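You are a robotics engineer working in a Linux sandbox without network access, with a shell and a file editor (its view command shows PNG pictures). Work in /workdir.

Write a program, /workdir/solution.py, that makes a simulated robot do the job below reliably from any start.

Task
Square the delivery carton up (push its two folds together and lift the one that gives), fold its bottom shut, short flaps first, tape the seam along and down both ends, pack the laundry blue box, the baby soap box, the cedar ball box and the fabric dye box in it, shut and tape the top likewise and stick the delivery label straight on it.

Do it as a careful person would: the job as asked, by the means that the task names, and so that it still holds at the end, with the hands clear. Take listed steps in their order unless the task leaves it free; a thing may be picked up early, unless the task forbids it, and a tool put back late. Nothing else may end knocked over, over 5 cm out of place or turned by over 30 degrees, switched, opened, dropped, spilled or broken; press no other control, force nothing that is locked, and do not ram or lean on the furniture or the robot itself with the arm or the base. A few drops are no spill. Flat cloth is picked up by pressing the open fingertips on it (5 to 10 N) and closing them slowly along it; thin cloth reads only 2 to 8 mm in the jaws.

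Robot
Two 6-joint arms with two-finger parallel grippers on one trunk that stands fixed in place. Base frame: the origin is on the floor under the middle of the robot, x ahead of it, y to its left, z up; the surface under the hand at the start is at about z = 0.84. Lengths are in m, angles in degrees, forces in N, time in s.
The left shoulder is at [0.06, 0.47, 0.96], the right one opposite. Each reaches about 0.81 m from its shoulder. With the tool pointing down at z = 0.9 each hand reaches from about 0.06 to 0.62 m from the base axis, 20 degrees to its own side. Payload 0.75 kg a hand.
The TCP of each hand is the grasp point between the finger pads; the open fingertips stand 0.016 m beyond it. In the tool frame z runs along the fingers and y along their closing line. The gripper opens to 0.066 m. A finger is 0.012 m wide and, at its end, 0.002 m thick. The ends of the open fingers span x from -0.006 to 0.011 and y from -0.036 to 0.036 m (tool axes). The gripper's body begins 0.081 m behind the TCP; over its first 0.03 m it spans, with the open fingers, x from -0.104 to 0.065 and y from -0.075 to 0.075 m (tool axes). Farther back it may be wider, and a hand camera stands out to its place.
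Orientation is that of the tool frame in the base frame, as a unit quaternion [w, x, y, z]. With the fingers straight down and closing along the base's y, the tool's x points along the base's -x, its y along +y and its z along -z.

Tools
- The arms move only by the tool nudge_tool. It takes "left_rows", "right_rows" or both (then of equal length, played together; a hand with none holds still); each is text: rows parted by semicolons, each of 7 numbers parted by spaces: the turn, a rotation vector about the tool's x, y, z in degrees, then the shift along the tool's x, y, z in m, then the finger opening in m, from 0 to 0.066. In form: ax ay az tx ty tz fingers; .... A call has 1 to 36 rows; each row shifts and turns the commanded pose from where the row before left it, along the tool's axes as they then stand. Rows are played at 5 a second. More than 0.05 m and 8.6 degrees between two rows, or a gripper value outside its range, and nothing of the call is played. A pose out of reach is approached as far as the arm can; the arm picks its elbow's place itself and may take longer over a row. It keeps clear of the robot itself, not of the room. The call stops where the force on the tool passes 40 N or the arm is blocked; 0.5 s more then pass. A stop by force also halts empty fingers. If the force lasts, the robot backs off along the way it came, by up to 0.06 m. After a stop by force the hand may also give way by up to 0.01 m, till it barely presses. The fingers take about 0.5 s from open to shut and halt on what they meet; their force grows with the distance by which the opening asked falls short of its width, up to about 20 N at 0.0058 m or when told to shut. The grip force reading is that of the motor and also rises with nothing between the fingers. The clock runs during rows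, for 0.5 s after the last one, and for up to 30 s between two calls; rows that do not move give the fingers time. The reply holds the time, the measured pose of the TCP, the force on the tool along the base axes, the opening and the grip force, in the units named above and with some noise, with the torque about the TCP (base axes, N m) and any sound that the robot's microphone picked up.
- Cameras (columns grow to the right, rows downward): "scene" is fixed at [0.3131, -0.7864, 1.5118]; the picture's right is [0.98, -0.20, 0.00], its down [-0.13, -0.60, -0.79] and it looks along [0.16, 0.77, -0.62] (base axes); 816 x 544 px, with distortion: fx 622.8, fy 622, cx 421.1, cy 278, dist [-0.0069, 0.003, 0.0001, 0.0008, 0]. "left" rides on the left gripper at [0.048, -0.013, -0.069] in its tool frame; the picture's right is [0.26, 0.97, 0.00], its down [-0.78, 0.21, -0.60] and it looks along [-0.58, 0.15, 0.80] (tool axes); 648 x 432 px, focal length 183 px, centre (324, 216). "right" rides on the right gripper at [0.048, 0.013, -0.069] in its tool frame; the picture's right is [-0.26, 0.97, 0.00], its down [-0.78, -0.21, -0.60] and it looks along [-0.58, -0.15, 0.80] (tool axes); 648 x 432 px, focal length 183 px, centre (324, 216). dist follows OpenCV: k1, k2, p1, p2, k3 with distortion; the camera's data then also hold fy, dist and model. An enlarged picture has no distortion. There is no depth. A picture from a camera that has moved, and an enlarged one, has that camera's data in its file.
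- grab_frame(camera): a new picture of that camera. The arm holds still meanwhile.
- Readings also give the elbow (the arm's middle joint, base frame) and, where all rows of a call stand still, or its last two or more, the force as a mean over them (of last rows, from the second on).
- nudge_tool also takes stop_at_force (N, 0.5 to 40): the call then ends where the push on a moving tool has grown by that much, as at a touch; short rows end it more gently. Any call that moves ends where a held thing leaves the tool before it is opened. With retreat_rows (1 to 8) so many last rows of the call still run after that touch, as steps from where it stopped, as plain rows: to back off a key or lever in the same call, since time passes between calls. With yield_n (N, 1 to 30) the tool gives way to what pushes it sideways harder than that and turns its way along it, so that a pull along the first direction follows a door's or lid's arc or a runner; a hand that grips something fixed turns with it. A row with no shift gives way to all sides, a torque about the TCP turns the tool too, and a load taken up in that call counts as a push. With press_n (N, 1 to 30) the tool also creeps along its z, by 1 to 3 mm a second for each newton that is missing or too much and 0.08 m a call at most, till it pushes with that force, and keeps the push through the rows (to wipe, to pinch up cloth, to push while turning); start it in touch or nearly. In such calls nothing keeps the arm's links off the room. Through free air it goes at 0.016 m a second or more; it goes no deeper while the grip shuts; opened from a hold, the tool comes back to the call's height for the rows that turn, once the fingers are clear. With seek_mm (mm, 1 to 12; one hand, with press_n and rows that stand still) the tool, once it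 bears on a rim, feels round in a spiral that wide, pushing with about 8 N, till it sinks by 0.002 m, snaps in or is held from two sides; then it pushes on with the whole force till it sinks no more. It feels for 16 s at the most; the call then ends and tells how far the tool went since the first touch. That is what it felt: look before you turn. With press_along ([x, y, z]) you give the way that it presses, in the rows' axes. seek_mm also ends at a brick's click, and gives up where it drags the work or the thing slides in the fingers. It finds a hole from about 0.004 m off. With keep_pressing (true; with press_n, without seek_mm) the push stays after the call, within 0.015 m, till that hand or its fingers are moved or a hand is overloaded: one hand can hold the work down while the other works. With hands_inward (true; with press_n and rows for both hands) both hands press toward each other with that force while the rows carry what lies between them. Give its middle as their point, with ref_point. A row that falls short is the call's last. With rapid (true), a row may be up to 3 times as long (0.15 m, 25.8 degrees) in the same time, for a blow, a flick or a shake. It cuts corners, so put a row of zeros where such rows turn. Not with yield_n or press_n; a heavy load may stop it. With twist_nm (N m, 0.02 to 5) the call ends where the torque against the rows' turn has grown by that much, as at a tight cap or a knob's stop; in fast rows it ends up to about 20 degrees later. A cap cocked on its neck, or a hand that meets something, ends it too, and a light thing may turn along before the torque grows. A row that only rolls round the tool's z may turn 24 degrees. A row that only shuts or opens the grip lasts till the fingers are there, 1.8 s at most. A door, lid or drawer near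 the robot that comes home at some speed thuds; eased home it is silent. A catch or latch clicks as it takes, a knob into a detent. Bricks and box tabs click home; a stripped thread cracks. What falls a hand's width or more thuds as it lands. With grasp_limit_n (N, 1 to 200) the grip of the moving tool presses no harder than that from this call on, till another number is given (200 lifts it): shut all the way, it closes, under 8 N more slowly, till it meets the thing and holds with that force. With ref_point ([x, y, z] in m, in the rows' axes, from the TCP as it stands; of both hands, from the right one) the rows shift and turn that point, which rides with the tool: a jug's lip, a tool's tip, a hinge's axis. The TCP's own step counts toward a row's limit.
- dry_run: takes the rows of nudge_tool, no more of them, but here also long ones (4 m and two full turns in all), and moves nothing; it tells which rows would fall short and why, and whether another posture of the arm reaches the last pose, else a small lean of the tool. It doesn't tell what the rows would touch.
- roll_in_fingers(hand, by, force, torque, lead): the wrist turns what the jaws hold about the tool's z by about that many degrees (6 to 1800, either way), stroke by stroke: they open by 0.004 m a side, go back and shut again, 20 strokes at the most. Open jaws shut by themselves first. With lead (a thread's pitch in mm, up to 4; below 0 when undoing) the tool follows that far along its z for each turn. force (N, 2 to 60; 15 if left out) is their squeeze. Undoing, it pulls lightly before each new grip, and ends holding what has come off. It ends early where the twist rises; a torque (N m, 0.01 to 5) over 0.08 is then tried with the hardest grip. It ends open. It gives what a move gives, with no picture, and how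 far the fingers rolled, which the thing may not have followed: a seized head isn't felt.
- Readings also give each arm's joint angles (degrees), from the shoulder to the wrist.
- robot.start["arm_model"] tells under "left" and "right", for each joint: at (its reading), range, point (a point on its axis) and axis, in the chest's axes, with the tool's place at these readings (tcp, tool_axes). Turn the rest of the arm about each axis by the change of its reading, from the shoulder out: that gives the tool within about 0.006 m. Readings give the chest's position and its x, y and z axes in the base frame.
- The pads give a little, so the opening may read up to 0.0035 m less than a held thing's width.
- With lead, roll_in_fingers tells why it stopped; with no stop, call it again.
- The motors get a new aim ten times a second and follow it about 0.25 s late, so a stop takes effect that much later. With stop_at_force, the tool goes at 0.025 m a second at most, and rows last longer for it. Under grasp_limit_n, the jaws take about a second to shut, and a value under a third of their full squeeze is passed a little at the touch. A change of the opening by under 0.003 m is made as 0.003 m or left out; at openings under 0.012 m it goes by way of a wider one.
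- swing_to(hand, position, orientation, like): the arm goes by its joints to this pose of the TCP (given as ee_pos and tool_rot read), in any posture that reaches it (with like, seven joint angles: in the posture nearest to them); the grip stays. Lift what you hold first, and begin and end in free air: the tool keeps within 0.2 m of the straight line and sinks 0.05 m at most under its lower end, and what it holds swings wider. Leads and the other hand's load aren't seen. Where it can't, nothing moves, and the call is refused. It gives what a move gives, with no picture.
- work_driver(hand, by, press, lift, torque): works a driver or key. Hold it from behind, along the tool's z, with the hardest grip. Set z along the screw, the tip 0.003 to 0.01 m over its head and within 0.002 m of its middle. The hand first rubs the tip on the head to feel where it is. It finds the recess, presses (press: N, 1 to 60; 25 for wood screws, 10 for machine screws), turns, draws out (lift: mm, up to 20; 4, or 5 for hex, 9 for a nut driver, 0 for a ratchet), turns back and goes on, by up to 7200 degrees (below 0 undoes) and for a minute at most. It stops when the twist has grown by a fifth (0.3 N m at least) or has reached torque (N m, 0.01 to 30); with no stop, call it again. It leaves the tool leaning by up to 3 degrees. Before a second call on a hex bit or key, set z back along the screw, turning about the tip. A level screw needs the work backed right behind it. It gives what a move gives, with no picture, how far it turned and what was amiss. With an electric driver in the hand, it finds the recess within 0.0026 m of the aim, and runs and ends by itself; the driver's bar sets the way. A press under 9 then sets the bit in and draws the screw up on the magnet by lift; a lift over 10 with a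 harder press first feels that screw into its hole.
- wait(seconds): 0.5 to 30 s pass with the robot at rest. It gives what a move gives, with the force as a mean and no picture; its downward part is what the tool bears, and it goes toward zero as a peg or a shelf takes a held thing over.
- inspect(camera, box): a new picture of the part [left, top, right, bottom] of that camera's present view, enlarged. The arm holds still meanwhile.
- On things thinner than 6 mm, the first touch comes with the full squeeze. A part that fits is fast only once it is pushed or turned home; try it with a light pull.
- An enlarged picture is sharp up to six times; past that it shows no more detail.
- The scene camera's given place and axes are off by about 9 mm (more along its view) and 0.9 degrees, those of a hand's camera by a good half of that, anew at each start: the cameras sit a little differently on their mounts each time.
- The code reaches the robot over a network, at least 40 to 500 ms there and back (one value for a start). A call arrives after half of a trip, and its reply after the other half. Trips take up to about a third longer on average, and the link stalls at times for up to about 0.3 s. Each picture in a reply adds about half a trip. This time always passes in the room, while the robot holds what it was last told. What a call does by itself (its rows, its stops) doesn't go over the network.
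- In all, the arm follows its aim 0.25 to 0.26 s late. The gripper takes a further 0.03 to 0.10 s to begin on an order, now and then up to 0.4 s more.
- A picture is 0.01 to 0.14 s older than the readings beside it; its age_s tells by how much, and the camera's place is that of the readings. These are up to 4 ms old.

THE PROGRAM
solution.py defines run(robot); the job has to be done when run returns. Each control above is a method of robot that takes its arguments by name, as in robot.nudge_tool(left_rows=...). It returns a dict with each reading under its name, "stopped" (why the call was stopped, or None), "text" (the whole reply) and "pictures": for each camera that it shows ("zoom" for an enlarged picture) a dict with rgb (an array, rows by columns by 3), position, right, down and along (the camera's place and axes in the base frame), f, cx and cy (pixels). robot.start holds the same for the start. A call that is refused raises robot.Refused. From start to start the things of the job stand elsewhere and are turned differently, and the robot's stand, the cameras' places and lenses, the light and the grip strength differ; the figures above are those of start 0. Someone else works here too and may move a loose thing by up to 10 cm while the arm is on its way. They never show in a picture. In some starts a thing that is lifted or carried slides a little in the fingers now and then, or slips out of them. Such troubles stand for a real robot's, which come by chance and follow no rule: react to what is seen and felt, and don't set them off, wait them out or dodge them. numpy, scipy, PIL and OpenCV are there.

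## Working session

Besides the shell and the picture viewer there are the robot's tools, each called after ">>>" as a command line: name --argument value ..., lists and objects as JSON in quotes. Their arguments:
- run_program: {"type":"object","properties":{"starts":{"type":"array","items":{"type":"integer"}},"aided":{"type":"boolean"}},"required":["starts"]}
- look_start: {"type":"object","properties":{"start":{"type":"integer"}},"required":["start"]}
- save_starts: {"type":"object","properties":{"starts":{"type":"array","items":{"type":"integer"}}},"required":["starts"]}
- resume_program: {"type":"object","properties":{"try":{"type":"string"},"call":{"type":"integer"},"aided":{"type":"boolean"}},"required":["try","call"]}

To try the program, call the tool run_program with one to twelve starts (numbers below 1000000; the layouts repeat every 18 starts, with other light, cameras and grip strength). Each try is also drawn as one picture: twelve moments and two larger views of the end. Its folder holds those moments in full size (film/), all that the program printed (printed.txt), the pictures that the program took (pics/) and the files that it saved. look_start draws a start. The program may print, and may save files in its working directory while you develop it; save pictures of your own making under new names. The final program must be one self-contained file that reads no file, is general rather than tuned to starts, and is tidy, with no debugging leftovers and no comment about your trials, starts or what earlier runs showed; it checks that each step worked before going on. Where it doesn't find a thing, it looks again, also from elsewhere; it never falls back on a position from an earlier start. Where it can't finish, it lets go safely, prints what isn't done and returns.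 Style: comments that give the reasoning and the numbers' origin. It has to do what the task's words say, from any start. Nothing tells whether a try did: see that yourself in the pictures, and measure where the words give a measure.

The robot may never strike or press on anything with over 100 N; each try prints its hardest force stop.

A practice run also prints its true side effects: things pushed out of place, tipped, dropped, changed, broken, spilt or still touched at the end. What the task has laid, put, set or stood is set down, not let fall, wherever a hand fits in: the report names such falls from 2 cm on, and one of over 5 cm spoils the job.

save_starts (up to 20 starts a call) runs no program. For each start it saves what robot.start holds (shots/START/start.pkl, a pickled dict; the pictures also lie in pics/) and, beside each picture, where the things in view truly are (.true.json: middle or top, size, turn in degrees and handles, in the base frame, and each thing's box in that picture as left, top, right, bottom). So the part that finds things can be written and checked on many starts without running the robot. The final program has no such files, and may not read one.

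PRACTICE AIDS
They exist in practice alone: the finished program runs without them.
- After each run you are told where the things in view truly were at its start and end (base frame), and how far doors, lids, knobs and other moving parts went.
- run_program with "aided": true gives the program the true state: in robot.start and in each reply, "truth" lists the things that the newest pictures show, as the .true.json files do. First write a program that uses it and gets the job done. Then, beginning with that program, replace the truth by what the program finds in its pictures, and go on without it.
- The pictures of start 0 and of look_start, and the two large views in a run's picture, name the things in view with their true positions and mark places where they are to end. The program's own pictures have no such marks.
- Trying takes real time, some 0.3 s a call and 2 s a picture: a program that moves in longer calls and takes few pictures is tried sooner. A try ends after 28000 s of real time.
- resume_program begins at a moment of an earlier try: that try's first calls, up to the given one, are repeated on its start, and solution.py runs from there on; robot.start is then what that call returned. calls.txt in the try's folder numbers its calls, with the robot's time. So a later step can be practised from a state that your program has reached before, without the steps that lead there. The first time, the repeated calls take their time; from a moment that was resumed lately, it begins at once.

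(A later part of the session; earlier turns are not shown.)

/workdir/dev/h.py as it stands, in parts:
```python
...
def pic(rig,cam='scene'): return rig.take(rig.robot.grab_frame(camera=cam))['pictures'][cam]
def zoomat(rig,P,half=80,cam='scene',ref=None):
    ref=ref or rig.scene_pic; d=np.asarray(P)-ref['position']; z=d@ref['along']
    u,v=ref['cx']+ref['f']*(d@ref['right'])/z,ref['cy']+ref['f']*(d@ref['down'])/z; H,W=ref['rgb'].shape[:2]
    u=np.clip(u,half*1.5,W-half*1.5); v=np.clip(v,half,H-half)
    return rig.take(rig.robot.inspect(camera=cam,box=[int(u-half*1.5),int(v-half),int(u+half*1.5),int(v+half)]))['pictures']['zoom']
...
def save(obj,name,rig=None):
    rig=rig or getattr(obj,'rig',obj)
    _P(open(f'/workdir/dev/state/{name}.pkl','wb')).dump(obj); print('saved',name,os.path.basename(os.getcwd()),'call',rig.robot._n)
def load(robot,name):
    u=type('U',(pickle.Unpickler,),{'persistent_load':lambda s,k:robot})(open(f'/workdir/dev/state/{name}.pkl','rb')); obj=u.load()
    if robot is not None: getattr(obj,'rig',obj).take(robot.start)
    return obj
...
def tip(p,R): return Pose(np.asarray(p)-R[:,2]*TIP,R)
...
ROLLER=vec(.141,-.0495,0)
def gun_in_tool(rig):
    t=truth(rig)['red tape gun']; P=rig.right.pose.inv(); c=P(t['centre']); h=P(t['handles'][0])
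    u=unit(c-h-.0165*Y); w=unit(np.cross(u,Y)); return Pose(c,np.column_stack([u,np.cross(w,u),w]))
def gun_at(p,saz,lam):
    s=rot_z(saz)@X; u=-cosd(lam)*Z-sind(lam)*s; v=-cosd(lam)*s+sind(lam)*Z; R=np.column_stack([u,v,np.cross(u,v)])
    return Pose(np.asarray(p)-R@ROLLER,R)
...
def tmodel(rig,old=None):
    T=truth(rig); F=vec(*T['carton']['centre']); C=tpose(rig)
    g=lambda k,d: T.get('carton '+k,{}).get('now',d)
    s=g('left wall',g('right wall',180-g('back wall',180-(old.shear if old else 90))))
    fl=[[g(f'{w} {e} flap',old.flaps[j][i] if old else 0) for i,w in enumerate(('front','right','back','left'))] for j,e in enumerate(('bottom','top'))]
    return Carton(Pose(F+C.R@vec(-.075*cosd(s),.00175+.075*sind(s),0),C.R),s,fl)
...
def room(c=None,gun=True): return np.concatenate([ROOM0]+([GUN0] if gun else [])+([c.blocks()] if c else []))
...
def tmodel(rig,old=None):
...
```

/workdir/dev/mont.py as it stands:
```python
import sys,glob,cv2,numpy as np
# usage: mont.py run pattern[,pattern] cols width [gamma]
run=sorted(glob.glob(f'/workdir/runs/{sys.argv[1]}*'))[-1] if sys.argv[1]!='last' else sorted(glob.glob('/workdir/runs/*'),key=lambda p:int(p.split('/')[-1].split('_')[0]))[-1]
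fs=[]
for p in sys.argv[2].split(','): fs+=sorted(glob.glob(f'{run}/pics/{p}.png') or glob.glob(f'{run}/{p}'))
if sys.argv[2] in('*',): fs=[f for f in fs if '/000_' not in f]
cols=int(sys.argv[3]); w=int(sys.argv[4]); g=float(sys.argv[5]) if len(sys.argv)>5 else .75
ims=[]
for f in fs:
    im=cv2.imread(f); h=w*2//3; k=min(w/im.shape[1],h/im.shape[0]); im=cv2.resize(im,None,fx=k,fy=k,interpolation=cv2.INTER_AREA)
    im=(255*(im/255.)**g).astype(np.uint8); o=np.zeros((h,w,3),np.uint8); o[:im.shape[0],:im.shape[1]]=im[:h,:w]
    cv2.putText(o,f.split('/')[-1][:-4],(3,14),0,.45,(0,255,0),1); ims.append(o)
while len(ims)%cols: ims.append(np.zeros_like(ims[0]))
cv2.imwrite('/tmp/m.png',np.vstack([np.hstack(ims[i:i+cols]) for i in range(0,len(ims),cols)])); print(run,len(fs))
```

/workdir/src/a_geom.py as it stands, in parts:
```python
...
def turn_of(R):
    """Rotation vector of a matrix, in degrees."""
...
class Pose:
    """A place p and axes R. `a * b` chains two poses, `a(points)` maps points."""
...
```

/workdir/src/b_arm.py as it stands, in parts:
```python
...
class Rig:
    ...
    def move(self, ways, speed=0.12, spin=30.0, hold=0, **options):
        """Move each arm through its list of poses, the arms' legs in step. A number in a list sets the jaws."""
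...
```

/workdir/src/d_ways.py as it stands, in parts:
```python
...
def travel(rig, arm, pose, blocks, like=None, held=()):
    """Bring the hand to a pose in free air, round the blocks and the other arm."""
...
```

View /tmp/m.png

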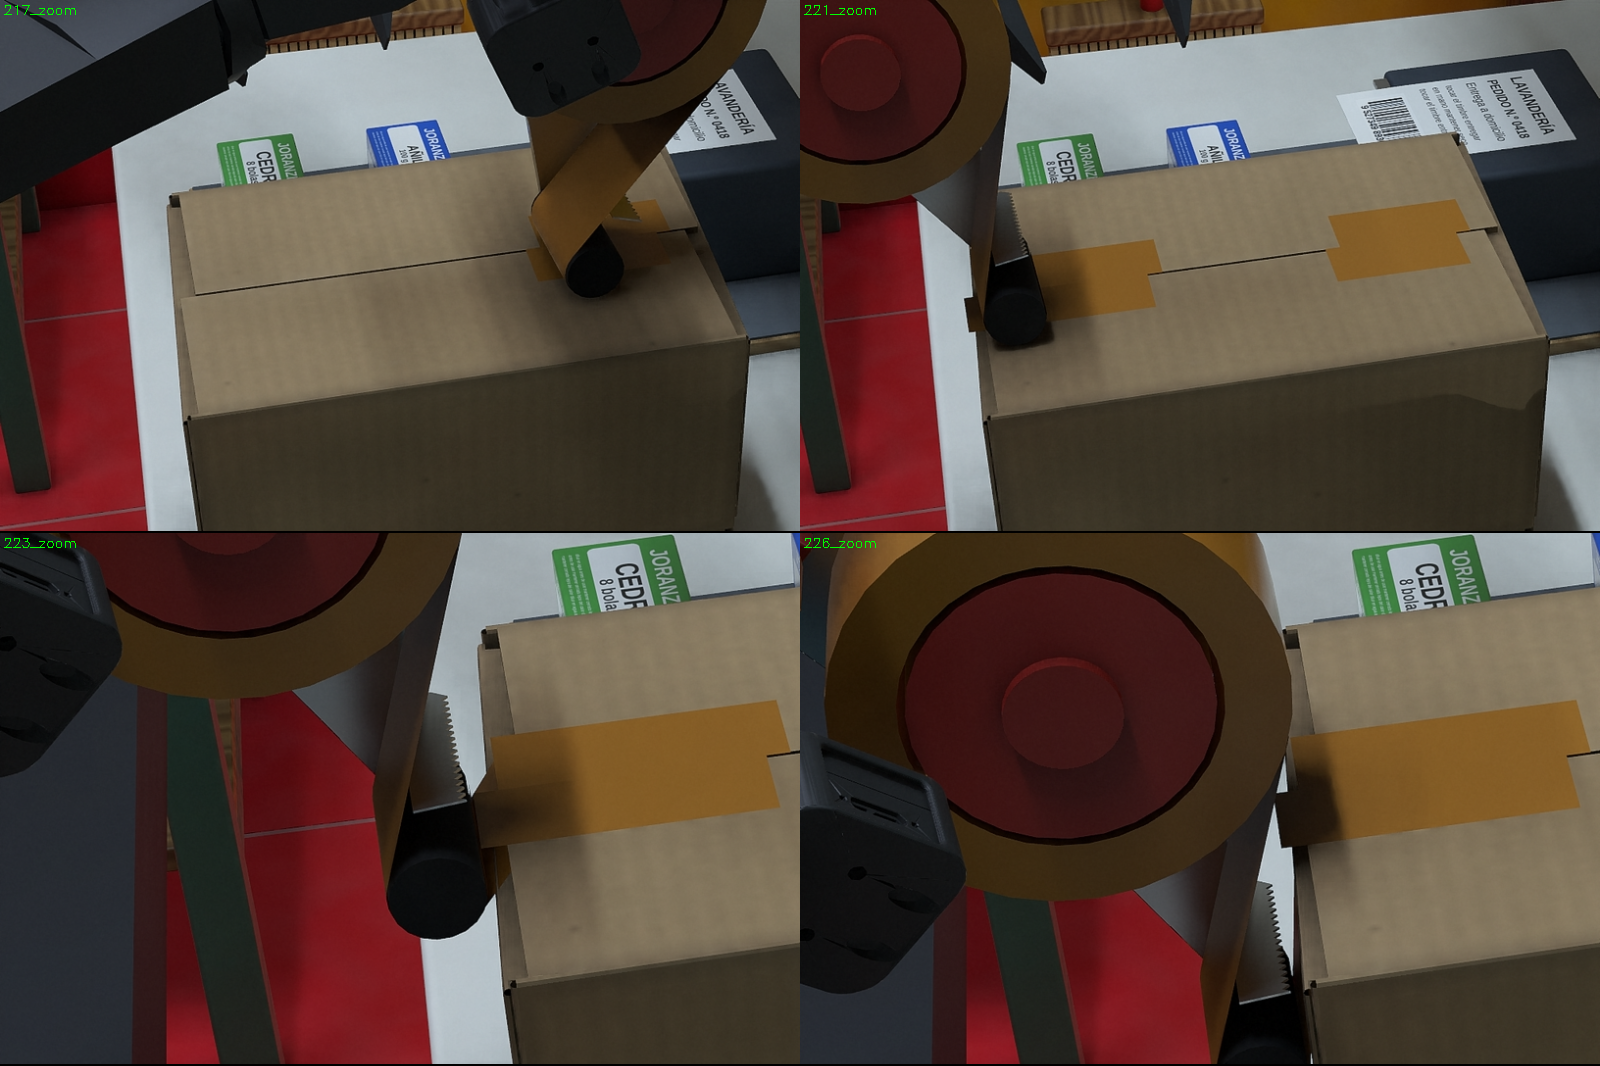

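```bash
cd /workdir; cat dev/rect.py; grep -l "red tape gun" runs/00*/pics/*.true.json runs/01*/pics/*.true.json 2>/dev/null | head -30; ls runs/016_start0/pics runs/00[1-8]*/pics | head -120 | tr '\n' ' '; ls /tmp/*.png
```

```text
import sys; sys.path.insert(0,'/workdir/dev')
from lib import *
def rectify(pic,c,yaw,z,W,H,res):
    u=(np.arange(int(W/res))*res-W/2); v=(H/2-np.arange(int(H/res))*res)
    U,V=np.meshgrid(u,v); R=rot(Z,yaw)
    P=np.stack([U,V,0*U],-1).reshape(-1,3)@R.T+A(c[0],c[1],z)
    uv=project(pic,P).reshape(len(v),len(u),2).astype(np.float32)
    im=cv2.remap(pic['rgb'][:,:,::-1].copy(),uv[...,0],uv[...,1],cv2.INTER_CUBIC)
    im=(255*(im/255.)**.6).astype(np.uint8)
    for k in np.arange(-.4,.4,.02):
        x=int(round((k+W/2)/res)); y=int(round((H/2-k)/res))
        o=im.copy(); cv2.line(o,(x,0),(x,im.shape[0]),(0,255,0),1); cv2.line(o,(0,y),(im.shape[1],y),(0,255,0),1); im=cv2.addWeighted(im,.75,o,.25,0)
        cv2.putText(im,'%d'%round(k*1000),(x-10,12),0,.35,(0,0,255)); cv2.putText(im,'%d'%round(k*1000),(0,y+3),0,.35,(0,0,255))
    return im
if __name__=='__main__':
    a=rectify(loadpic('runs/005_start2/pics/001_zoom.png'),(.52,-.42),-3,.905,.34,.16,.0003)
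    b=rectify(loadpic('runs/004_start0/pics/002_right.png'),(.463,-.471),4,.895,.34,.16,.0003)
    cv2.imwrite('/tmp/m.png',np.vstack([a,b]))
runs/002_start1/pics: 000_left.json 000_left.png 000_right.json 000_right.png 000_scene.json 000_scene.png  runs/003_start0/pics: 000_left.json 000_left.png 000_right.json 000_right.png 000_scene.json 000_scene.png 001_zoom.json 001_zoom.png 002_zoom.json 002_zoom.png 003_zoom.json 003_zoom.png 005_right.json 005_right.png 006_zoom.json 006_zoom.png  runs/004_start0/pics: 000_left.json 000_left.png 000_right.json 000_right.png 000_scene.json 000_scene.png 002_right.json 002_right.png 004_right.json 004_right.png 007_right.json 007_right.png 009_right.json 009_right.png 012_right.json 012_right.png  runs/005_start2/pics: 000_left.json 000_left.png 000_right.json 000_right.png 000_scene.json 000_scene.png 001_zoom.json 001_zoom.png  runs/006_start0/pics: 005_right.json 005_right.png 006_zoom.json 006_zoom.png 009_right.json 009_right.png 010_zoom.json 010_zoom.png 013_right.json 013_right.png 014_zoom.json 014_zoom.png 016_right.json 016_right.png 017_zoom.json 017_zoom.png  runs/007_start0/pics: 000_left.json 000_left.png 000_right.json 000_right.png 000_scene.json 000_scene.png 004_zoom.json 004_zoom.png 007_zoom.json 007_zoom.png 015_scene.json 015_scene.png  runs/008_start0/pics: 000_left.json 000_left.png 000_right.json 000_right.png 000_scene.json 000_scene.png 010_scene.json 010_scene.png 013_scene.json 013_scene.png 015_scene.json 015_scene.png 017_scene.json 017_scene.png 019_scene.json 019_scene.png  runs/016_start0/pics: 000_left.json 000_left.png 000_right.json 000_right.png 000_scene.json 000_scene.png 002_right.json 002_right.png 008_right.json 008_right.png 012_scene.json 012_scene.png 013_right.json 013_right.png /tmp/m.png
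/tmp/m0.png
/tmp/m1.png
/tmp/mask_left.png
/tmp/mask_right.png
```

```bash
cd /workdir; python3 dev/rect.py
```

```text
(no output)
```

View /tmp/m.png

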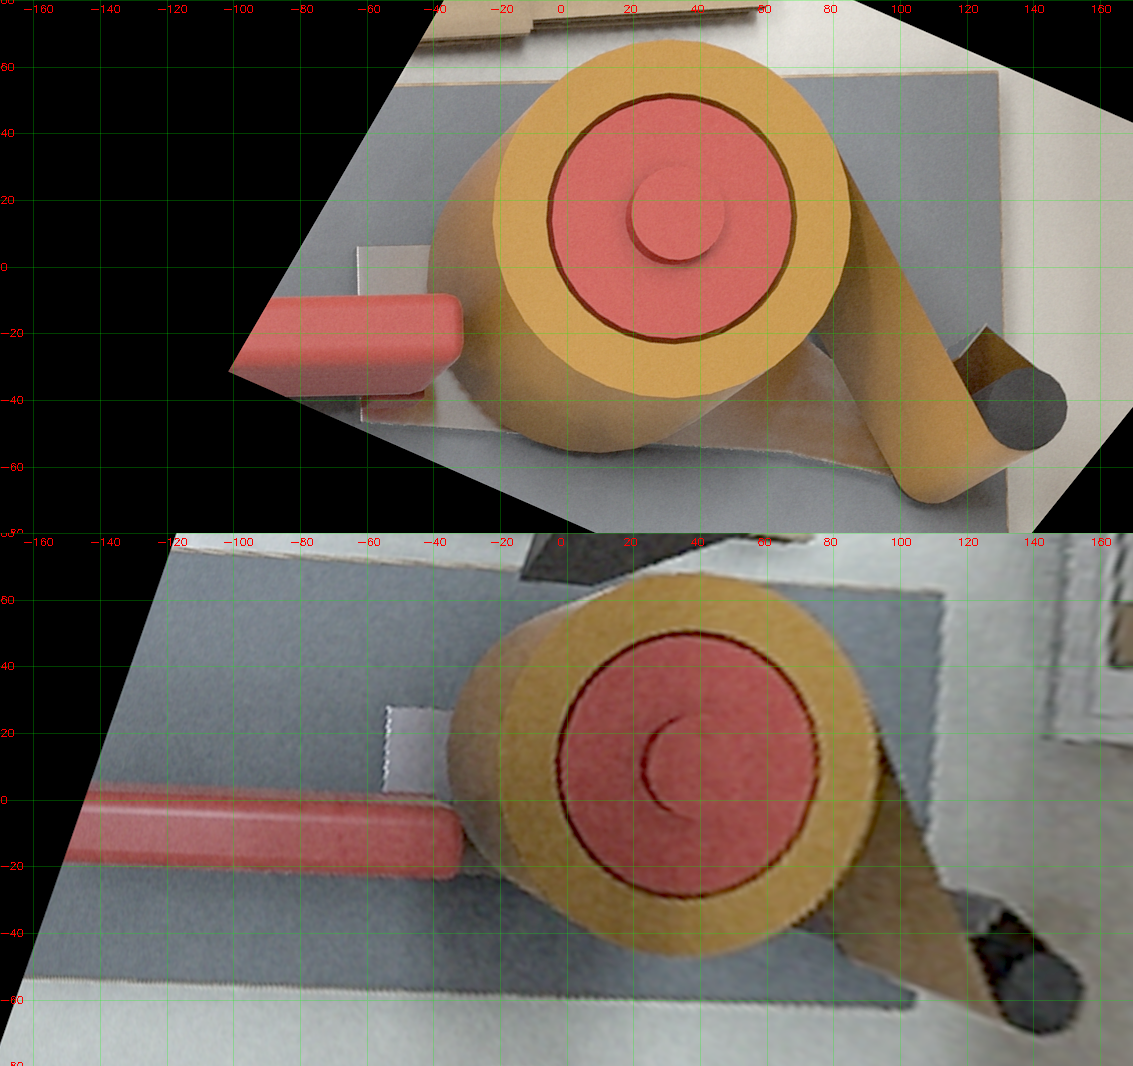

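```bash
cd /workdir; cat >> dev/h.py <<'E'
def heard(rig): return [l for l in rig.reply['text'].split('\n') if l.startswith(('heard','stop','pressed'))]
E
cat > solution.py <<'E'
import sys; sys.path.insert(0,'/workdir/dev')
from h import *
def run(robot):
    g=load(robot,'gun1'); L,R=g.arms
    c=tmodel(g); C=c.pose.p; lid=C[2]+LID; r=.0125
    G=gun_in_tool(g); T=lambda x,z,lam:gun_at(vec(C[0]+x,C[1]+.003,lid+z),180,lam)*G.inv()
    def look(tag):
        c=tmodel(g); gp=R.pose*gun_in_tool(g); ro=gp(ROLLER)-vec(*c.pose.p[:2],lid)
        print(tag,'C',(c.pose.p-C)*1000//1,'sh%.0f'%c.shear,'roller',(ro*1000).round(),'u',gp.R[:,0].round(2),'err',((R.pose.p-R.goal.p)*1000).round(),heard(g))
    g.move({R:[T(END+r+.016,.03,22),T(END+r+.02,-.02,13),T(END+r+.02,-.055,8)]},speed=.08); look('before')
    for d,z in ((.005,-.055),(.015,-.055),(.015,-.04),(.025,-.04),(.025,-.025),(.025,-.01)):
        g.move({R:T(END+r-d,z,8)},speed=.03,hold=1); look(f'wall {d} {z}')
    g.move({R:[T(END+r-.025,.0,10),T(END-.015,r-.016,14)]},speed=.03); look('corner')
    g.move({R:T(END-.04,r-.018,15)},speed=.03); look('top')
    g.move({R:T(END-.065,r-.018,15)},speed=.03); look('top2'); zoomat(g,vec(C[0]+END,C[1],lid),50); save(g,'tape1')
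    g.move({L:[L.goal+.04*Z+.02*Y,L.goal+.07*Z+.10*Y]},speed=.05); look('left off')
    C=tmodel(g).pose.p
    for x in (.03,.01,-.01,-.03,-.05,-.07):
        g.move({R:T(x,r-.018,15)},speed=.04); look(f'top {x}')
    zoomat(g,vec(C[0],C[1],lid),80)
    travel(g,L,Pose((.60,.06,1.05),aim(-70,35)),room(tmodel(g),0)); pic(g,'left')
E
python3 dev/dry.py
```

```text
dry ok
```

>>> resume_program --try "043_start0" --call 154 --aided true

```text
start 0: the program crashed; ended at 280 s after 2 calls; force stops 1, the hardest at 40 N; side effects: pc carton back bottom is still touched; pc carton front bottom is still touched; pc gun is still touched; picture: runs/047_start0/film.png
truly, at the start (base frame, m): laundry blue box middle [0.439, 0.193, 0.869], turned -89.0 degrees; delivery carton inside top [0.4, -0.115, 0.918], turned -90.0 degrees; baby soap box middle [0.442, 0.083, 0.868], turned -89.0 degrees; cedar ball box middle [0.354, 0.191, 0.87], turned -89.0 degrees; fabric dye box middle [0.357, 0.081, 0.867], turned -89.0 degrees; delivery label middle [0.566, 0.141, 0.926], turned -89.0 degrees; delivery carton left bottom flap middle [0.36, -0.08, 0.848], turned to 0.0 degrees (shut 90.0, open 0.0); goods board middle [0.486, 0.139, 0.845], turned -89.0 degrees; delivery carton front bottom flap middle [0.356, -0.115, 0.842], turned to 0.0 degrees (shut 90.0, open 0.0); delivery carton left wall middle [0.445, -0.08, 0.848], turned to 2.0 degrees (shut 90.0, open 0.0); delivery carton back bottom flap middle [0.356, -0.265, 0.851], turned to 0.0 degrees (shut 90.0, open 0.0); label feeder middle [0.592, 0.142, 0.888], turned -89.0 degrees; delivery carton right bottom flap middle [0.36, -0.3, 0.844], turned to -0.0 degrees (shut 90.0, open 0.0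); delivery carton back wall middle [0.445, -0.265, 0.851], turned to 178.0 degrees (shut 90.0, open 0.0); delivery carton left top flap middle [0.53, -0.08, 0.848], turned to 0.0 degrees (shut 90.0, open 0.0); delivery carton front top flap middle [0.534, -0.115, 0.842], turned to 0.0 degrees (shut 90.0, open 0.0)
truly, at the end (base frame, m): delivery carton middle [0.415, -0.026, 0.966], turned -180.0 degrees; laundry blue box middle [0.439, 0.193, 0.869], turned -89.0 degrees; cedar ball box middle [0.354, 0.191, 0.87], turned -89.0 degrees; delivery label middle [0.566, 0.141, 0.926], turned -89.0 degrees; delivery carton front bottom flap middle [0.415, -0.065, 1.016], turned to 90.6 degrees (shut 90.0, open 0.0); delivery carton right bottom flap middle [0.338, -0.105, 1.01], turned to 94.1 degrees (shut 90.0, open 0.0); delivery carton back bottom flap middle [0.409, -0.142, 1.016], turned to 90.2 degrees (shut 90.0, open 0.0); red tape gun middle [0.579, -0.1, 1.082], turned -33.0 degrees; delivery carton right wall middle [0.3, -0.104, 0.966], turned to 87.5 degrees (shut 90.0, open 0.0); delivery carton left bottom flap middle [0.487, -0.101, 1.005], turned to 102.1 degrees (shut 90.0, open 0.0); delivery carton back wall middle [0.409, -0.18, 0.965], turned to 92.5 degrees (shut 90.0, open 0.0); delivery carton left wall middle [0.524, -0.102, 0.966], turned to 87.5 degrees (shut 90.0, open 0.0); delivery carton right top flap middle [0.3, -0.103, 0.881], turned to -0.0 degrees (shut 90.0, open 0.0); delivery carton back top flap middle [0.409, -0.172, 0.877], turned to 10.2 degrees (shut 90.0, open 0.0); delivery carton left top flap middle [0.523, -0.102, 0.881], turned to 1.0 degrees (shut 90.0, open 0.0); goods board middle [0.486, 0.139, 0.845], turned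 -89.0 degrees
truly, parts that move: delivery carton left bottom flap turns from 90 (shut) to 0 (open) degrees: 0 at the start, 0 to 102.1 on the way, 102.1 at the end; delivery carton front bottom flap turns from 90 (shut) to 0 (open) degrees: 0 at the start, 0 to 90.6 on the way, 90.6 at the end; delivery carton left wall turns from 90 (shut) to 0 (open) degrees: 2 at the start, 2 to 87.5 on the way, 87.5 at the end; delivery carton back bottom flap turns from 90 (shut) to 0 (open) degrees: 0 at the start, 0 to 90.5 on the way, 90.2 at the end; delivery carton right bottom flap turns from 90 (shut) to 0 (open) degrees: -0 at the start, -0 to 96 on the way, 94.1 at the end; delivery carton back wall turns from 90 (shut) to 0 (open) degrees: 178 at the start, 92.5 to 178 on the way, 92.5 at the end; delivery carton left top flap turns from 90 (shut) to 0 (open) degrees: 0 at the start, 0 to 1 on the way, 1 at the end; delivery carton front top flap turns from 90 (shut) to 0 (open) degrees: 0 at the start, 0 to 0 on the way, 0 at the end
before C [0. 0. 0.] sh88 roller [141.   1. -55.] u [ 0.13 -0.01 -0.99] err [-3. -1.  1.] []
Traceback (most recent call last):
  File "solution.py", line 12, in run
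    g.move({R:T(END+r-d,z,8)},speed=.03,hold=1); look(f'wall {d} {z}')
    ~~~~~~^^^^^^^^^^^^^^^^^^^^^^^^^^^^^^^^^^^^^
  File "/workdir/src/b_arm.py", line 243, in move
    raise Trouble(f'a move was stopped: {reply["stopped"]}')
a_geom.Trouble: a move was stopped: stopped in row 3 (right hand): the force on the tool passed its limit at 40 N (the readings are from after the stop); the commanded pose is now the measured one
```

```bash
cd /workdir; python3 dev/mont.py last '*' 2 700 1; tail -1 runs/047_start0/calls.txt
```

```text
/workdir/runs/047_start0 1
156 280.2 s nudge_tool
```

View /tmp/m.png

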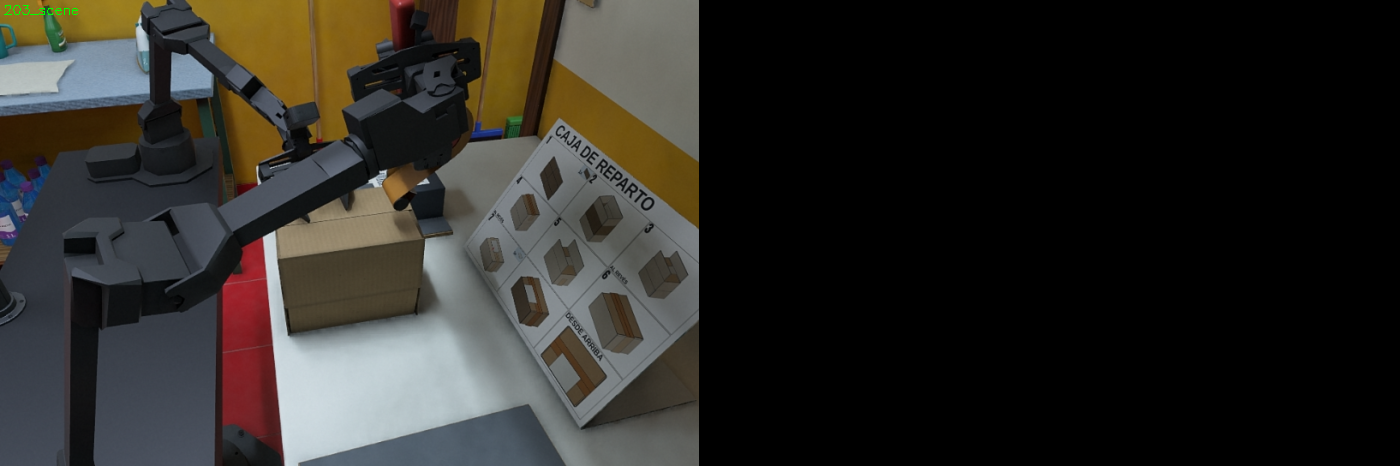

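```bash
cd /workdir
cat > solution.py <<'E'
import sys; sys.path.insert(0,'/workdir/dev')
from h import *
def run(robot):
    g=load(robot,'tape1'); L,R=g.arms
    c=tmodel(g); C=c.pose.p; lid=C[2]+LID; r=.0125
    G=gun_in_tool(load(None,'gun1')); T=lambda x,z,lam:gun_at(vec(C[0]+x,C[1]+.003,lid+z),180,lam)*G.inv()
    def look(tag):
        c=tmodel(g); gp=R.pose*gun_in_tool(g); ro=gp(ROLLER)-vec(*c.pose.p[:2],lid)
        print(tag,'C',(c.pose.p-C)*1000//1,'sh%.0f'%c.shear,'roller',(ro*1000).round(),'u',gp.R[:,0].round(2),'err',((R.pose.p-R.goal.p)*1000).round(),heard(g))
    g.move({L:[L.goal+.04*Z+.02*Y,L.goal+.07*Z+.10*Y]},speed=.05); look('left off')
    C=tmodel(g).pose.p
    for x,d in ((.04,.012),(.02,.012),(0,.018),(-.02,.018),(-.04,.009),(-.06,.006),(-.08,.018)):
        g.move({R:T(x,r-d,20)},speed=.04); look(f'top {x} {d}')
    zoomat(g,vec(C[0],C[1],lid),80)
    g.move({R:T(-.1,r-.02,48)},speed=.04); look('lean')
    P=tip(vec(C[0]+.05,C[1]+.045,lid),aim(-75,40,180))
    travel(g,L,P+.04*Z,room(tmodel(g),0)); g.move({L:P-.025*Z},speed=.05); look('left on'); pic(g,'left'); pic(g); save(g,'tape2')
    C=tmodel(g).pose.p
    g.move({R:[T(-END+.005,r-.02,48),T(-END-r+.016,-.005,48)]},speed=.03); look('corner')
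    for d,z in ((.016,-.02),(.026,-.02),(.026,-.035),(.026,-.05)):
        g.move({R:T(-END-r+d,z,50)},speed=.03); look(f'wall {d} {z}')
    zoomat(g,vec(C[0]-END,C[1],lid),50); save(g,'tape3')
E
python3 dev/dry.py
```

```text
dry ok
```

>>> resume_program --try "045_start0" --call 164 --aided true

```text
start 0: the program ran to its end; ended at 317 s after 21 calls; force stops 0; side effects: pc carton front bottom is still touched; pc gun is still touched; picture: runs/048_start0/film.png
truly, at the start (base frame, m): laundry blue box middle [0.439, 0.193, 0.869], turned -89.0 degrees; delivery carton inside top [0.4, -0.115, 0.918], turned -90.0 degrees; baby soap box middle [0.442, 0.083, 0.868], turned -89.0 degrees; cedar ball box middle [0.354, 0.191, 0.87], turned -89.0 degrees; fabric dye box middle [0.357, 0.081, 0.867], turned -89.0 degrees; delivery label middle [0.566, 0.141, 0.926], turned -89.0 degrees; delivery carton left bottom flap middle [0.36, -0.08, 0.848], turned to 0.0 degrees (shut 90.0, open 0.0); goods board middle [0.486, 0.139, 0.845], turned -89.0 degrees; delivery carton front bottom flap middle [0.356, -0.115, 0.842], turned to 0.0 degrees (shut 90.0, open 0.0); delivery carton left wall middle [0.445, -0.08, 0.848], turned to 2.0 degrees (shut 90.0, open 0.0); delivery carton back bottom flap middle [0.356, -0.265, 0.851], turned to 0.0 degrees (shut 90.0, open 0.0); label feeder middle [0.592, 0.142, 0.888], turned -89.0 degrees; delivery carton right bottom flap middle [0.36, -0.3, 0.844], turned to -0.0 degrees (shut 90.0, open 0.0); delivery carton back wall middle [0.445, -0.265, 0.851], turned to 178.0 degrees (shut 90.0, open 0.0); delivery carton left top flap middle [0.53, -0.08, 0.848], turned to 0.0 degrees (shut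 90.0, open 0.0); delivery carton front top flap middle [0.534, -0.115, 0.842], turned to 0.0 degrees (shut 90.0, open 0.0)
truly, at the end (base frame, m): delivery carton middle [0.413, -0.015, 0.966], turned -179.0 degrees; laundry blue box middle [0.439, 0.193, 0.869], turned -89.0 degrees; delivery carton inside top [0.414, -0.091, 1.011], turned -179.0 degrees; baby soap box middle [0.442, 0.084, 0.868], turned -88.0 degrees; cedar ball box middle [0.354, 0.191, 0.87], turned -89.0 degrees; fabric dye box middle [0.357, 0.081, 0.867], turned -89.0 degrees; delivery label middle [0.566, 0.141, 0.926], turned -89.0 degrees; delivery carton front bottom flap middle [0.413, -0.053, 1.016], turned to 90.6 degrees (shut 90.0, open 0.0); delivery carton left bottom flap middle [0.485, -0.089, 1.005], turned to 102.2 degrees (shut 90.0, open 0.0); delivery carton left wall middle [0.522, -0.09, 0.966], turned to 87.5 degrees (shut 90.0, open 0.0); red tape gun middle [0.232, -0.089, 1.131], turned 0.0 degrees; delivery carton back bottom flap middle [0.408, -0.13, 1.017], turned to 90.2 degrees (shut 90.0, open 0.0); delivery carton right bottom flap middle [0.337, -0.094, 1.01], turned to 93.9 degrees (shut 90.0, open 0.0); delivery carton back wall middle [0.409, -0.168, 0.966], turned to 92.5 degrees (shut 90.0, open 0.0); delivery carton left top flap middle [0.522, -0.09, 0.881], turned to 1.0 degrees (shut 90.0, open 0.0); delivery carton right wall middle [0.299, -0.093, 0.966], turned to 87.5 degrees (shut 90.0, open 0.0)
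truly, parts that move: delivery carton left bottom flap turns from 90 (shut) to 0 (open) degrees: 0 at the start, 0 to 102.2 on the way, 102.2 at the end; delivery carton front bottom flap turns from 90 (shut) to 0 (open) degrees: 0 at the start, 0 to 90.6 on the way, 90.6 at the end; delivery carton left wall turns from 90 (shut) to 0 (open) degrees: 2 at the start, 2 to 87.5 on the way, 87.5 at the end; delivery carton back bottom flap turns from 90 (shut) to 0 (open) degrees: 0 at the start, 0 to 90.4 on the way, 90.2 at the end; delivery carton right bottom flap turns from 90 (shut) to 0 (open) degrees: -0 at the start, -0 to 95.2 on the way, 93.9 at the end; delivery carton back wall turns from 90 (shut) to 0 (open) degrees: 178 at the start, 92.5 to 178 on the way, 92.5 at the end; delivery carton left top flap turns from 90 (shut) to 0 (open) degrees: 0 at the start, 0 to 1 on the way, 1 at the end; delivery carton front top flap turns from 90 (shut) to 0 (open) degrees: 0 at the start, 0 to 0 on the way, 0 at the end
left off C [-1.  8.  0.] sh88 roller [55. -7. 13.] u [ 0.39  0.01 -0.92] err [-7. -2. 11.] []
top 0.04 0.012 C [-1.  0. -1.] sh88 roller [46.  3. 13.] u [ 0.39  0.01 -0.92] err [-5. -4. 10.] []
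top 0.02 0.012 C [-1.  0.  0.] sh88 roller [26.  2. 13.] u [ 0.39  0.01 -0.92] err [-4. -5. 10.] ['heard: rip']
top 0 0.018 C [-1.  0.  0.] sh88 roller [11.  3. 13.] u [ 0.42  0.01 -0.91] err [-5. -4. 15.] ['heard: rip']
top -0.02 0.018 C [-1.  0.  0.] sh88 roller [-9.  4. 13.] u [ 0.42  0.01 -0.91] err [-5. -3. 15.] ['heard: rip']
top -0.04 0.009 C [-1.  0.  0.] sh88 roller [-33.   4.  13.] u [ 0.39  0.01 -0.92] err [-3. -3.  7.] ['heard: rip']
top -0.06 0.006 C [-1.  0.  0.] sh88 roller [-53.   4.  13.] u [ 0.39  0.01 -0.92] err [-3. -2.  4.] ['heard: rip']
top -0.08 0.018 C [-1.  0.  0.] sh88 roller [-69.   5.  13.] u [ 0.42  0.02 -0.91] err [-5. -5. 14.] ['heard: rip']
lean C [-1.  0.  0.] sh88 roller [-88.   5.  15.] u [ 0.81  0.01 -0.59] err [-2. -3.  5.] ['heard: rip']
left on C [-1.  0. -1.] sh88 roller [-89.   4.  14.] u [ 0.81  0.01 -0.59] err [-3. -4.  5.] []
saved tape2 048_start0 call 16
corner C [-1. -1.  0.] sh88 roller [-99.   6.  15.] u [ 0.8   0.01 -0.6 ] err [-1. -3.  5.] []
wall 0.016 -0.02 C [-1.  0.  0.] sh88 roller [-94.   7.  15.] u [ 0.85  0.01 -0.52] err [-4. -1. 10.] []
wall 0.026 -0.02 C [ 0.  1. -1.] sh88 roller [-85.   9.  15.] u [ 0.86  0.02 -0.52] err [-5. -0.  9.] ['heard: rip']
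wall 0.026 -0.035 C [ 0.  1. -1.] sh88 roller [-73.   5.  14.] u [ 0.9   0.01 -0.44] err [-4. -1.  9.] []
wall 0.026 -0.05 C [ 0.  1. -1.] sh88 roller [-65.   2.  16.] u [ 0.93 -0.   -0.36] err [-4. -2.  9.] ['heard: rip']
saved tape3 048_start0 call 22
```

```bash
cd /workdir; python3 dev/mont.py last '*' 3 600 1; tail -1 runs/048_start0/calls.txt
```

```text
/workdir/runs/048_start0 5
185 317.0 s inspect
```

View /tmp/m.png

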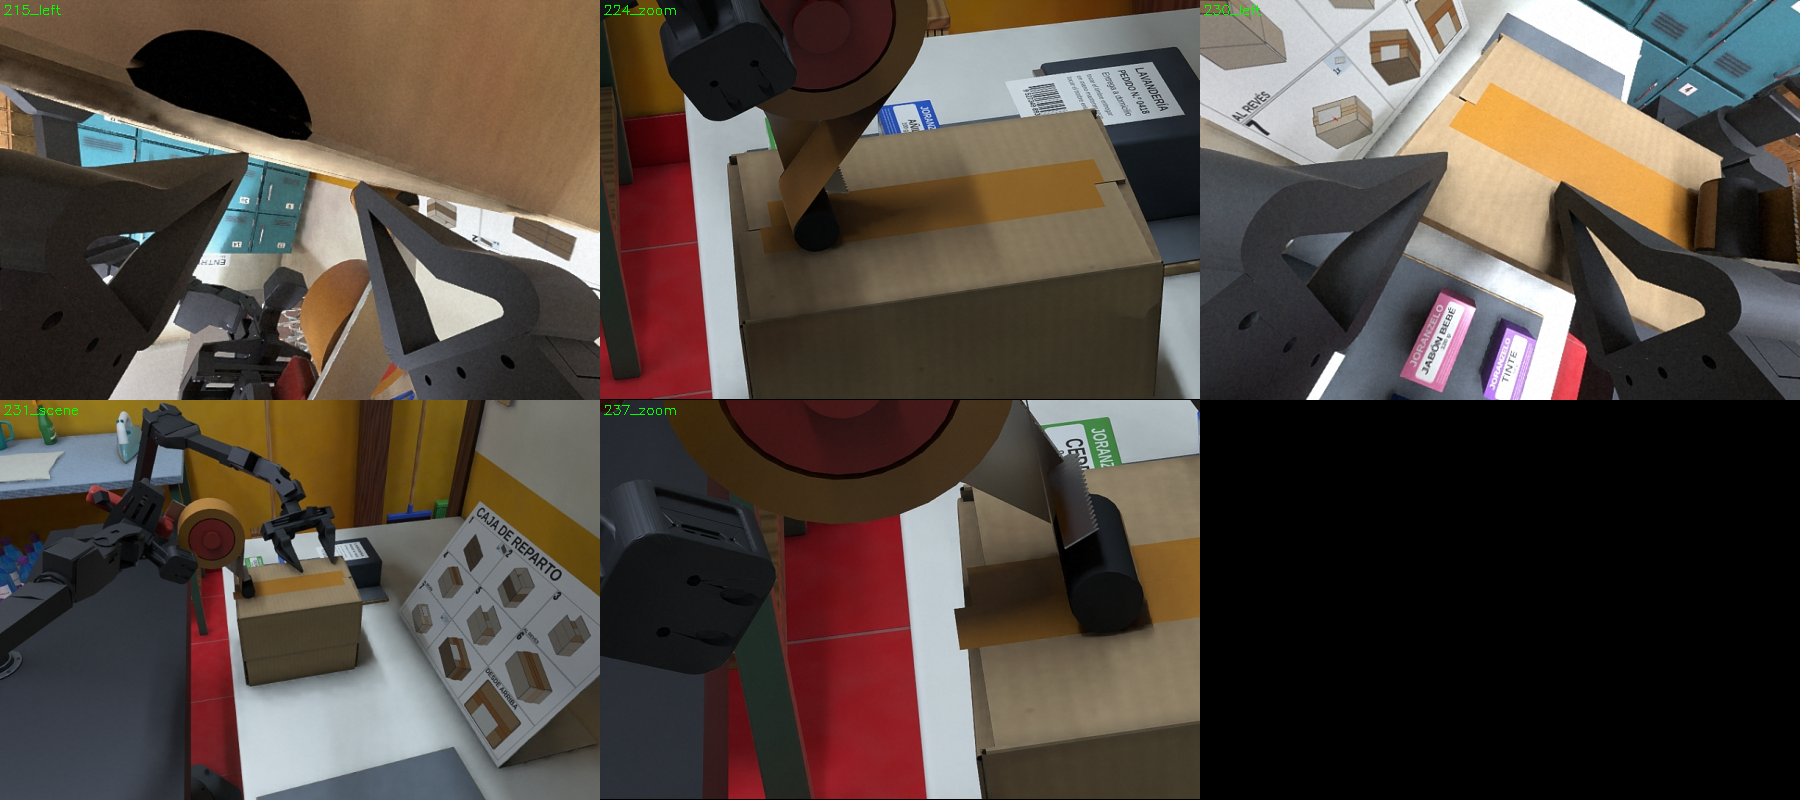

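```bash
cd /workdir
cat > solution.py <<'E'
import sys; sys.path.insert(0,'/workdir/dev')
from h import *
def run(robot):
    g=load(robot,'tape2'); L,R=g.arms
    c=tmodel(g); C=c.pose.p; lid=C[2]+LID; r=.0125
    G=gun_in_tool(load(None,'gun1')); T=lambda x,z,lam:gun_at(vec(C[0]+x,C[1]-.001,lid+z),180,lam)*G.inv()
    def look(tag):
        c=tmodel(g); Gn=gun_in_tool(g); gp=R.pose*Gn; ro=gp(ROLLER)-vec(*c.pose.p[:2],lid)
        print(tag,'C',(c.pose.p-C)*1000//1,'roller',(ro*1000).round(),'gun',turn_of(Gn.R@G.R.T).round(1),'tool',turn_of(R.goal.R.T@R.pose.R).round(1),'err',((R.pose.p-R.goal.p)*1000).round(),R.opening,heard(g))
    look('')
    g.move({R:[T(-END,r-.008,48),T(-END-r-.004,r-.012,48),T(-END-r-.002,-.012,50)]},speed=.03); look('corner')
    for d,z in ((.01,-.012),(.01,-.025),(.02,-.025),(.02,-.012),(.03,-.012),(.03,-.025),(.03,-.04),(.04,-.04),(.04,-.055)):
        g.move({R:T(-END-r+d,z,52)},speed=.03); look(f'wall {d} {z}')
    zoomat(g,vec(C[0]-END,C[1],lid),50); save(g,'tape3')
    for lam in (40,30,20):
        g.move({R:T(-END-r+.03,-.055,lam)},speed=.03); look(f'lean {lam}')
    zoomat(g,vec(C[0]-END,C[1],lid),50)
    g.move({R:T(-END-r-.03,-.055,30)},speed=.03); look('off'); zoomat(g,vec(C[0]-END,C[1],lid),50)
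    g.move({R:T(-END-r-.03,.05,30)},speed=.05); look('up')
    g.move({R:R.goal-.15*Y,L:L.goal+.08*Z})
    travel(g,L,Pose((.2,-.03,1.03),aim(-50,35,180)),room(tmodel(g),0)); pic(g,'left')
E
python3 dev/dry.py
```

```text
DRY FAIL KeyError('text') [('solution.py', 10), ('solution.py', 9), ('h.py', 109)]
[array([ -45.,   33.,   67.,  -36.,   40., -131.]), array([ 70., -22., 123., 104.,  11.,  26.])]
```

```bash
cd /workdir; sed -i "s/rig.reply\['text'\].split/rig.reply.get('text','').split/" dev/h.py; python3 dev/dry.py
```

```text
dry ok
```

>>> resume_program --try "048_start0" --call 179 --aided true

```text
start 0: the program ran to its end; ended at 342 s after 21 calls; force stops 0; side effects: pc gun is still touched; picture: runs/049_start0/film.png
truly, at the start (base frame, m): laundry blue box middle [0.439, 0.193, 0.869], turned -89.0 degrees; delivery carton inside top [0.4, -0.115, 0.918], turned -90.0 degrees; baby soap box middle [0.442, 0.083, 0.868], turned -89.0 degrees; cedar ball box middle [0.354, 0.191, 0.87], turned -89.0 degrees; fabric dye box middle [0.357, 0.081, 0.867], turned -89.0 degrees; delivery label middle [0.566, 0.141, 0.926], turned -89.0 degrees; delivery carton left bottom flap middle [0.36, -0.08, 0.848], turned to 0.0 degrees (shut 90.0, open 0.0); goods board middle [0.486, 0.139, 0.845], turned -89.0 degrees; delivery carton front bottom flap middle [0.356, -0.115, 0.842], turned to 0.0 degrees (shut 90.0, open 0.0); delivery carton left wall middle [0.445, -0.08, 0.848], turned to 2.0 degrees (shut 90.0, open 0.0); delivery carton back bottom flap middle [0.356, -0.265, 0.851], turned to 0.0 degrees (shut 90.0, open 0.0); label feeder middle [0.592, 0.142, 0.888], turned -89.0 degrees; delivery carton right bottom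 flap middle [0.36, -0.3, 0.844], turned to -0.0 degrees (shut 90.0, open 0.0); delivery carton back wall middle [0.445, -0.265, 0.851], turned to 178.0 degrees (shut 90.0, open 0.0); delivery carton left top flap middle [0.53, -0.08, 0.848], turned to 0.0 degrees (shut 90.0, open 0.0); delivery carton front top flap middle [0.534, -0.115, 0.842], turned to 0.0 degrees (shut 90.0, open 0.0)
truly, at the end (base frame, m): delivery carton middle [0.415, -0.018, 0.966], turned -178.0 degrees; laundry blue box middle [0.439, 0.193, 0.869], turned -89.0 degrees; delivery carton inside top [0.417, -0.095, 1.011], turned -178.0 degrees; baby soap box middle [0.442, 0.084, 0.868], turned -88.0 degrees; cedar ball box middle [0.354, 0.191, 0.87], turned -89.0 degrees; delivery label middle [0.566, 0.141, 0.926], turned -89.0 degrees; red tape gun middle [0.22, -0.248, 1.213], turned -7.0 degrees; delivery carton right wall middle [0.302, -0.099, 0.966], turned to 87.5 degrees (shut 90.0, open 0.0); delivery carton right bottom flap middle [0.34, -0.099, 1.011], turned to 93.9 degrees (shut 90.0, open 0.0); delivery carton right top flap middle [0.302, -0.098, 0.882], turned to -0.0 degrees (shut 90.0, open 0.0); delivery carton front bottom flap middle [0.416, -0.057, 1.017], turned to 90.6 degrees (shut 90.0, open 0.0); delivery carton back bottom flap middle [0.412, -0.134, 1.017], turned to 90.3 degrees (shut 90.0, open 0.0); delivery carton front top flap middle [0.415, -0.02, 0.878], turned to 1.6 degrees (shut 90.0, open 0.0); delivery carton back wall middle [0.413, -0.172, 0.966], turned to 92.5 degrees (shut 90.0, open 0.0); delivery carton left bottom flap middle [0.488, -0.092, 1.005], turned to 102.1 degrees (shut 90.0, open 0.0); delivery carton back top flap middle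 [0.413, -0.171, 0.878], turned to 1.8 degrees (shut 90.0, open 0.0)
truly, parts that move: delivery carton left bottom flap turns from 90 (shut) to 0 (open) degrees: 0 at the start, 0 to 102.1 on the way, 102.1 at the end; delivery carton front bottom flap turns from 90 (shut) to 0 (open) degrees: 0 at the start, 0 to 90.6 on the way, 90.6 at the end; delivery carton left wall turns from 90 (shut) to 0 (open) degrees: 2 at the start, 2 to 87.5 on the way, 87.5 at the end; delivery carton back bottom flap turns from 90 (shut) to 0 (open) degrees: 0 at the start, 0 to 90.4 on the way, 90.3 at the end; delivery carton right bottom flap turns from 90 (shut) to 0 (open) degrees: -0 at the start, -0 to 95.2 on the way, 93.9 at the end; delivery carton back wall turns from 90 (shut) to 0 (open) degrees: 178 at the start, 92.5 to 178 on the way, 92.5 at the end; delivery carton left top flap turns from 90 (shut) to 0 (open) degrees: 0 at the start, 0 to 1 on the way, 1 at the end; delivery carton front top flap turns from 90 (shut) to 0 (open) degrees: 0 at the start, 0 to 1.6 on the way, 1.6 at the end
 C [0. 0. 0.] roller [-89.   4.  14.] gun [-0.6  0.1 -2.7] tool [-0.6  0.5 -3.3] err [-3. -3.  5.] 0.0143 []
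corner C [ 0. -1.  0.] roller [-137.    0.  -16.] gun [ 0.1 -0.9  0.5] tool [ 0.4 -0.3  1.1] err [-1.  2. -2.] 0.0139 []
wall 0.01 -0.012 C [ 0. -1.  0.] roller [-125.    2.  -16.] gun [ 0.  -0.5  0.2] tool [ 0.5 -0.2  1.2] err [-2.  2. -2.] 0.0139 []
wall 0.01 -0.025 C [0. 0. 0.] roller [-126.   -1.  -32.] gun [ 0.2 -0.8  0.7] tool [ 0.2 -0.4  1.6] err [-1.  1. -4.] 0.0139 []
wall 0.02 -0.025 C [0. 0. 0.] roller [-126.   -8.  -36.] gun [ 0.3 -2.8  1.5] tool [ 0.6 -0.2  2.5] err [-5.  1. -4.] 0.0142 []
wall 0.02 -0.012 C [0. 0. 0.] roller [-123.   -8.  -25.] gun [ 0.1 -2.8  0.8] tool [ 0.7 -0.2  2.8] err [-4.  1. -6.] 0.0142 []
wall 0.03 -0.012 C [0. 0. 0.] roller [-124.  -14.  -29.] gun [ 0.4 -4.5  2.5] tool [0.5 0.3 3.3] err [-6.  0. -3.] 0.0155 []
wall 0.03 -0.025 C [0. 0. 0.] roller [-128.  -20.  -43.] gun [ 0.6 -6.4  3.9] tool [0.6 0.3 3.6] err [-4.  1. -2.] 0.0155 []
wall 0.03 -0.04 C [0. 0. 0.] roller [-127.  -21.  -60.] gun [ 0.6 -6.7  3.9] tool [0.3 0.1 3.6] err [-3.  1. -3.] 0.0157 []
wall 0.04 -0.04 C [0. 2. 0.] roller [-126.  -17.  -63.] gun [ 0.9 -6.2  5.7] tool [0.4 0.8 3.4] err [-8.  2. -2.] 0.0172 ['heard: snap']
wall 0.04 -0.055 C [2. 0. 0.] roller [-127.  -12.  -74.] gun [ 1.  -5.7  5.9] tool [0.2 1.5 2.9] err [-8.  2.  2.] 0.0172 []
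saved tape3 049_start0 call 12
lean 40 C [2. 0. 0.] roller [-139.  -10.  -67.] gun [ 1.  -4.6  5.8] tool [0.6 0.9 2.4] err [-8.  2.  1.] 0.0174 []
lean 30 C [3. 0. 0.] roller [-149.   -8.  -61.] gun [ 1.  -4.6  5.8] tool [1.  1.6 3.1] err [-14.   4.   4.] 0.0174 []
lean 20 C [ 3. -1.  0.] roller [-158.  -10.  -49.] gun [ 1.3 -5.7  8.1] tool [1.1 2.1 3.1] err [-12.   3.  10.] 0.0189 []
off C [ 3. -2.  0.] roller [-171.   -8.  -58.] gun [ 0.  -2.6  0.2] tool [-0.  -0.4  1.3] err [-1.  0. -5.] 0.0138 []
up C [ 3. -2.  0.] roller [-169.   -4.   46.] gun [ 0.  -2.4  0.2] tool [ 0.3 -0.   0.7] err [-2.  3. -5.] 0.0138 []
```

```bash
cd /workdir; python3 dev/mont.py last '*' 3 600 1; tail -1 runs/049_start0/calls.txt
```

```text
/workdir/runs/049_start0 5
200 341.7 s grab_frame
```

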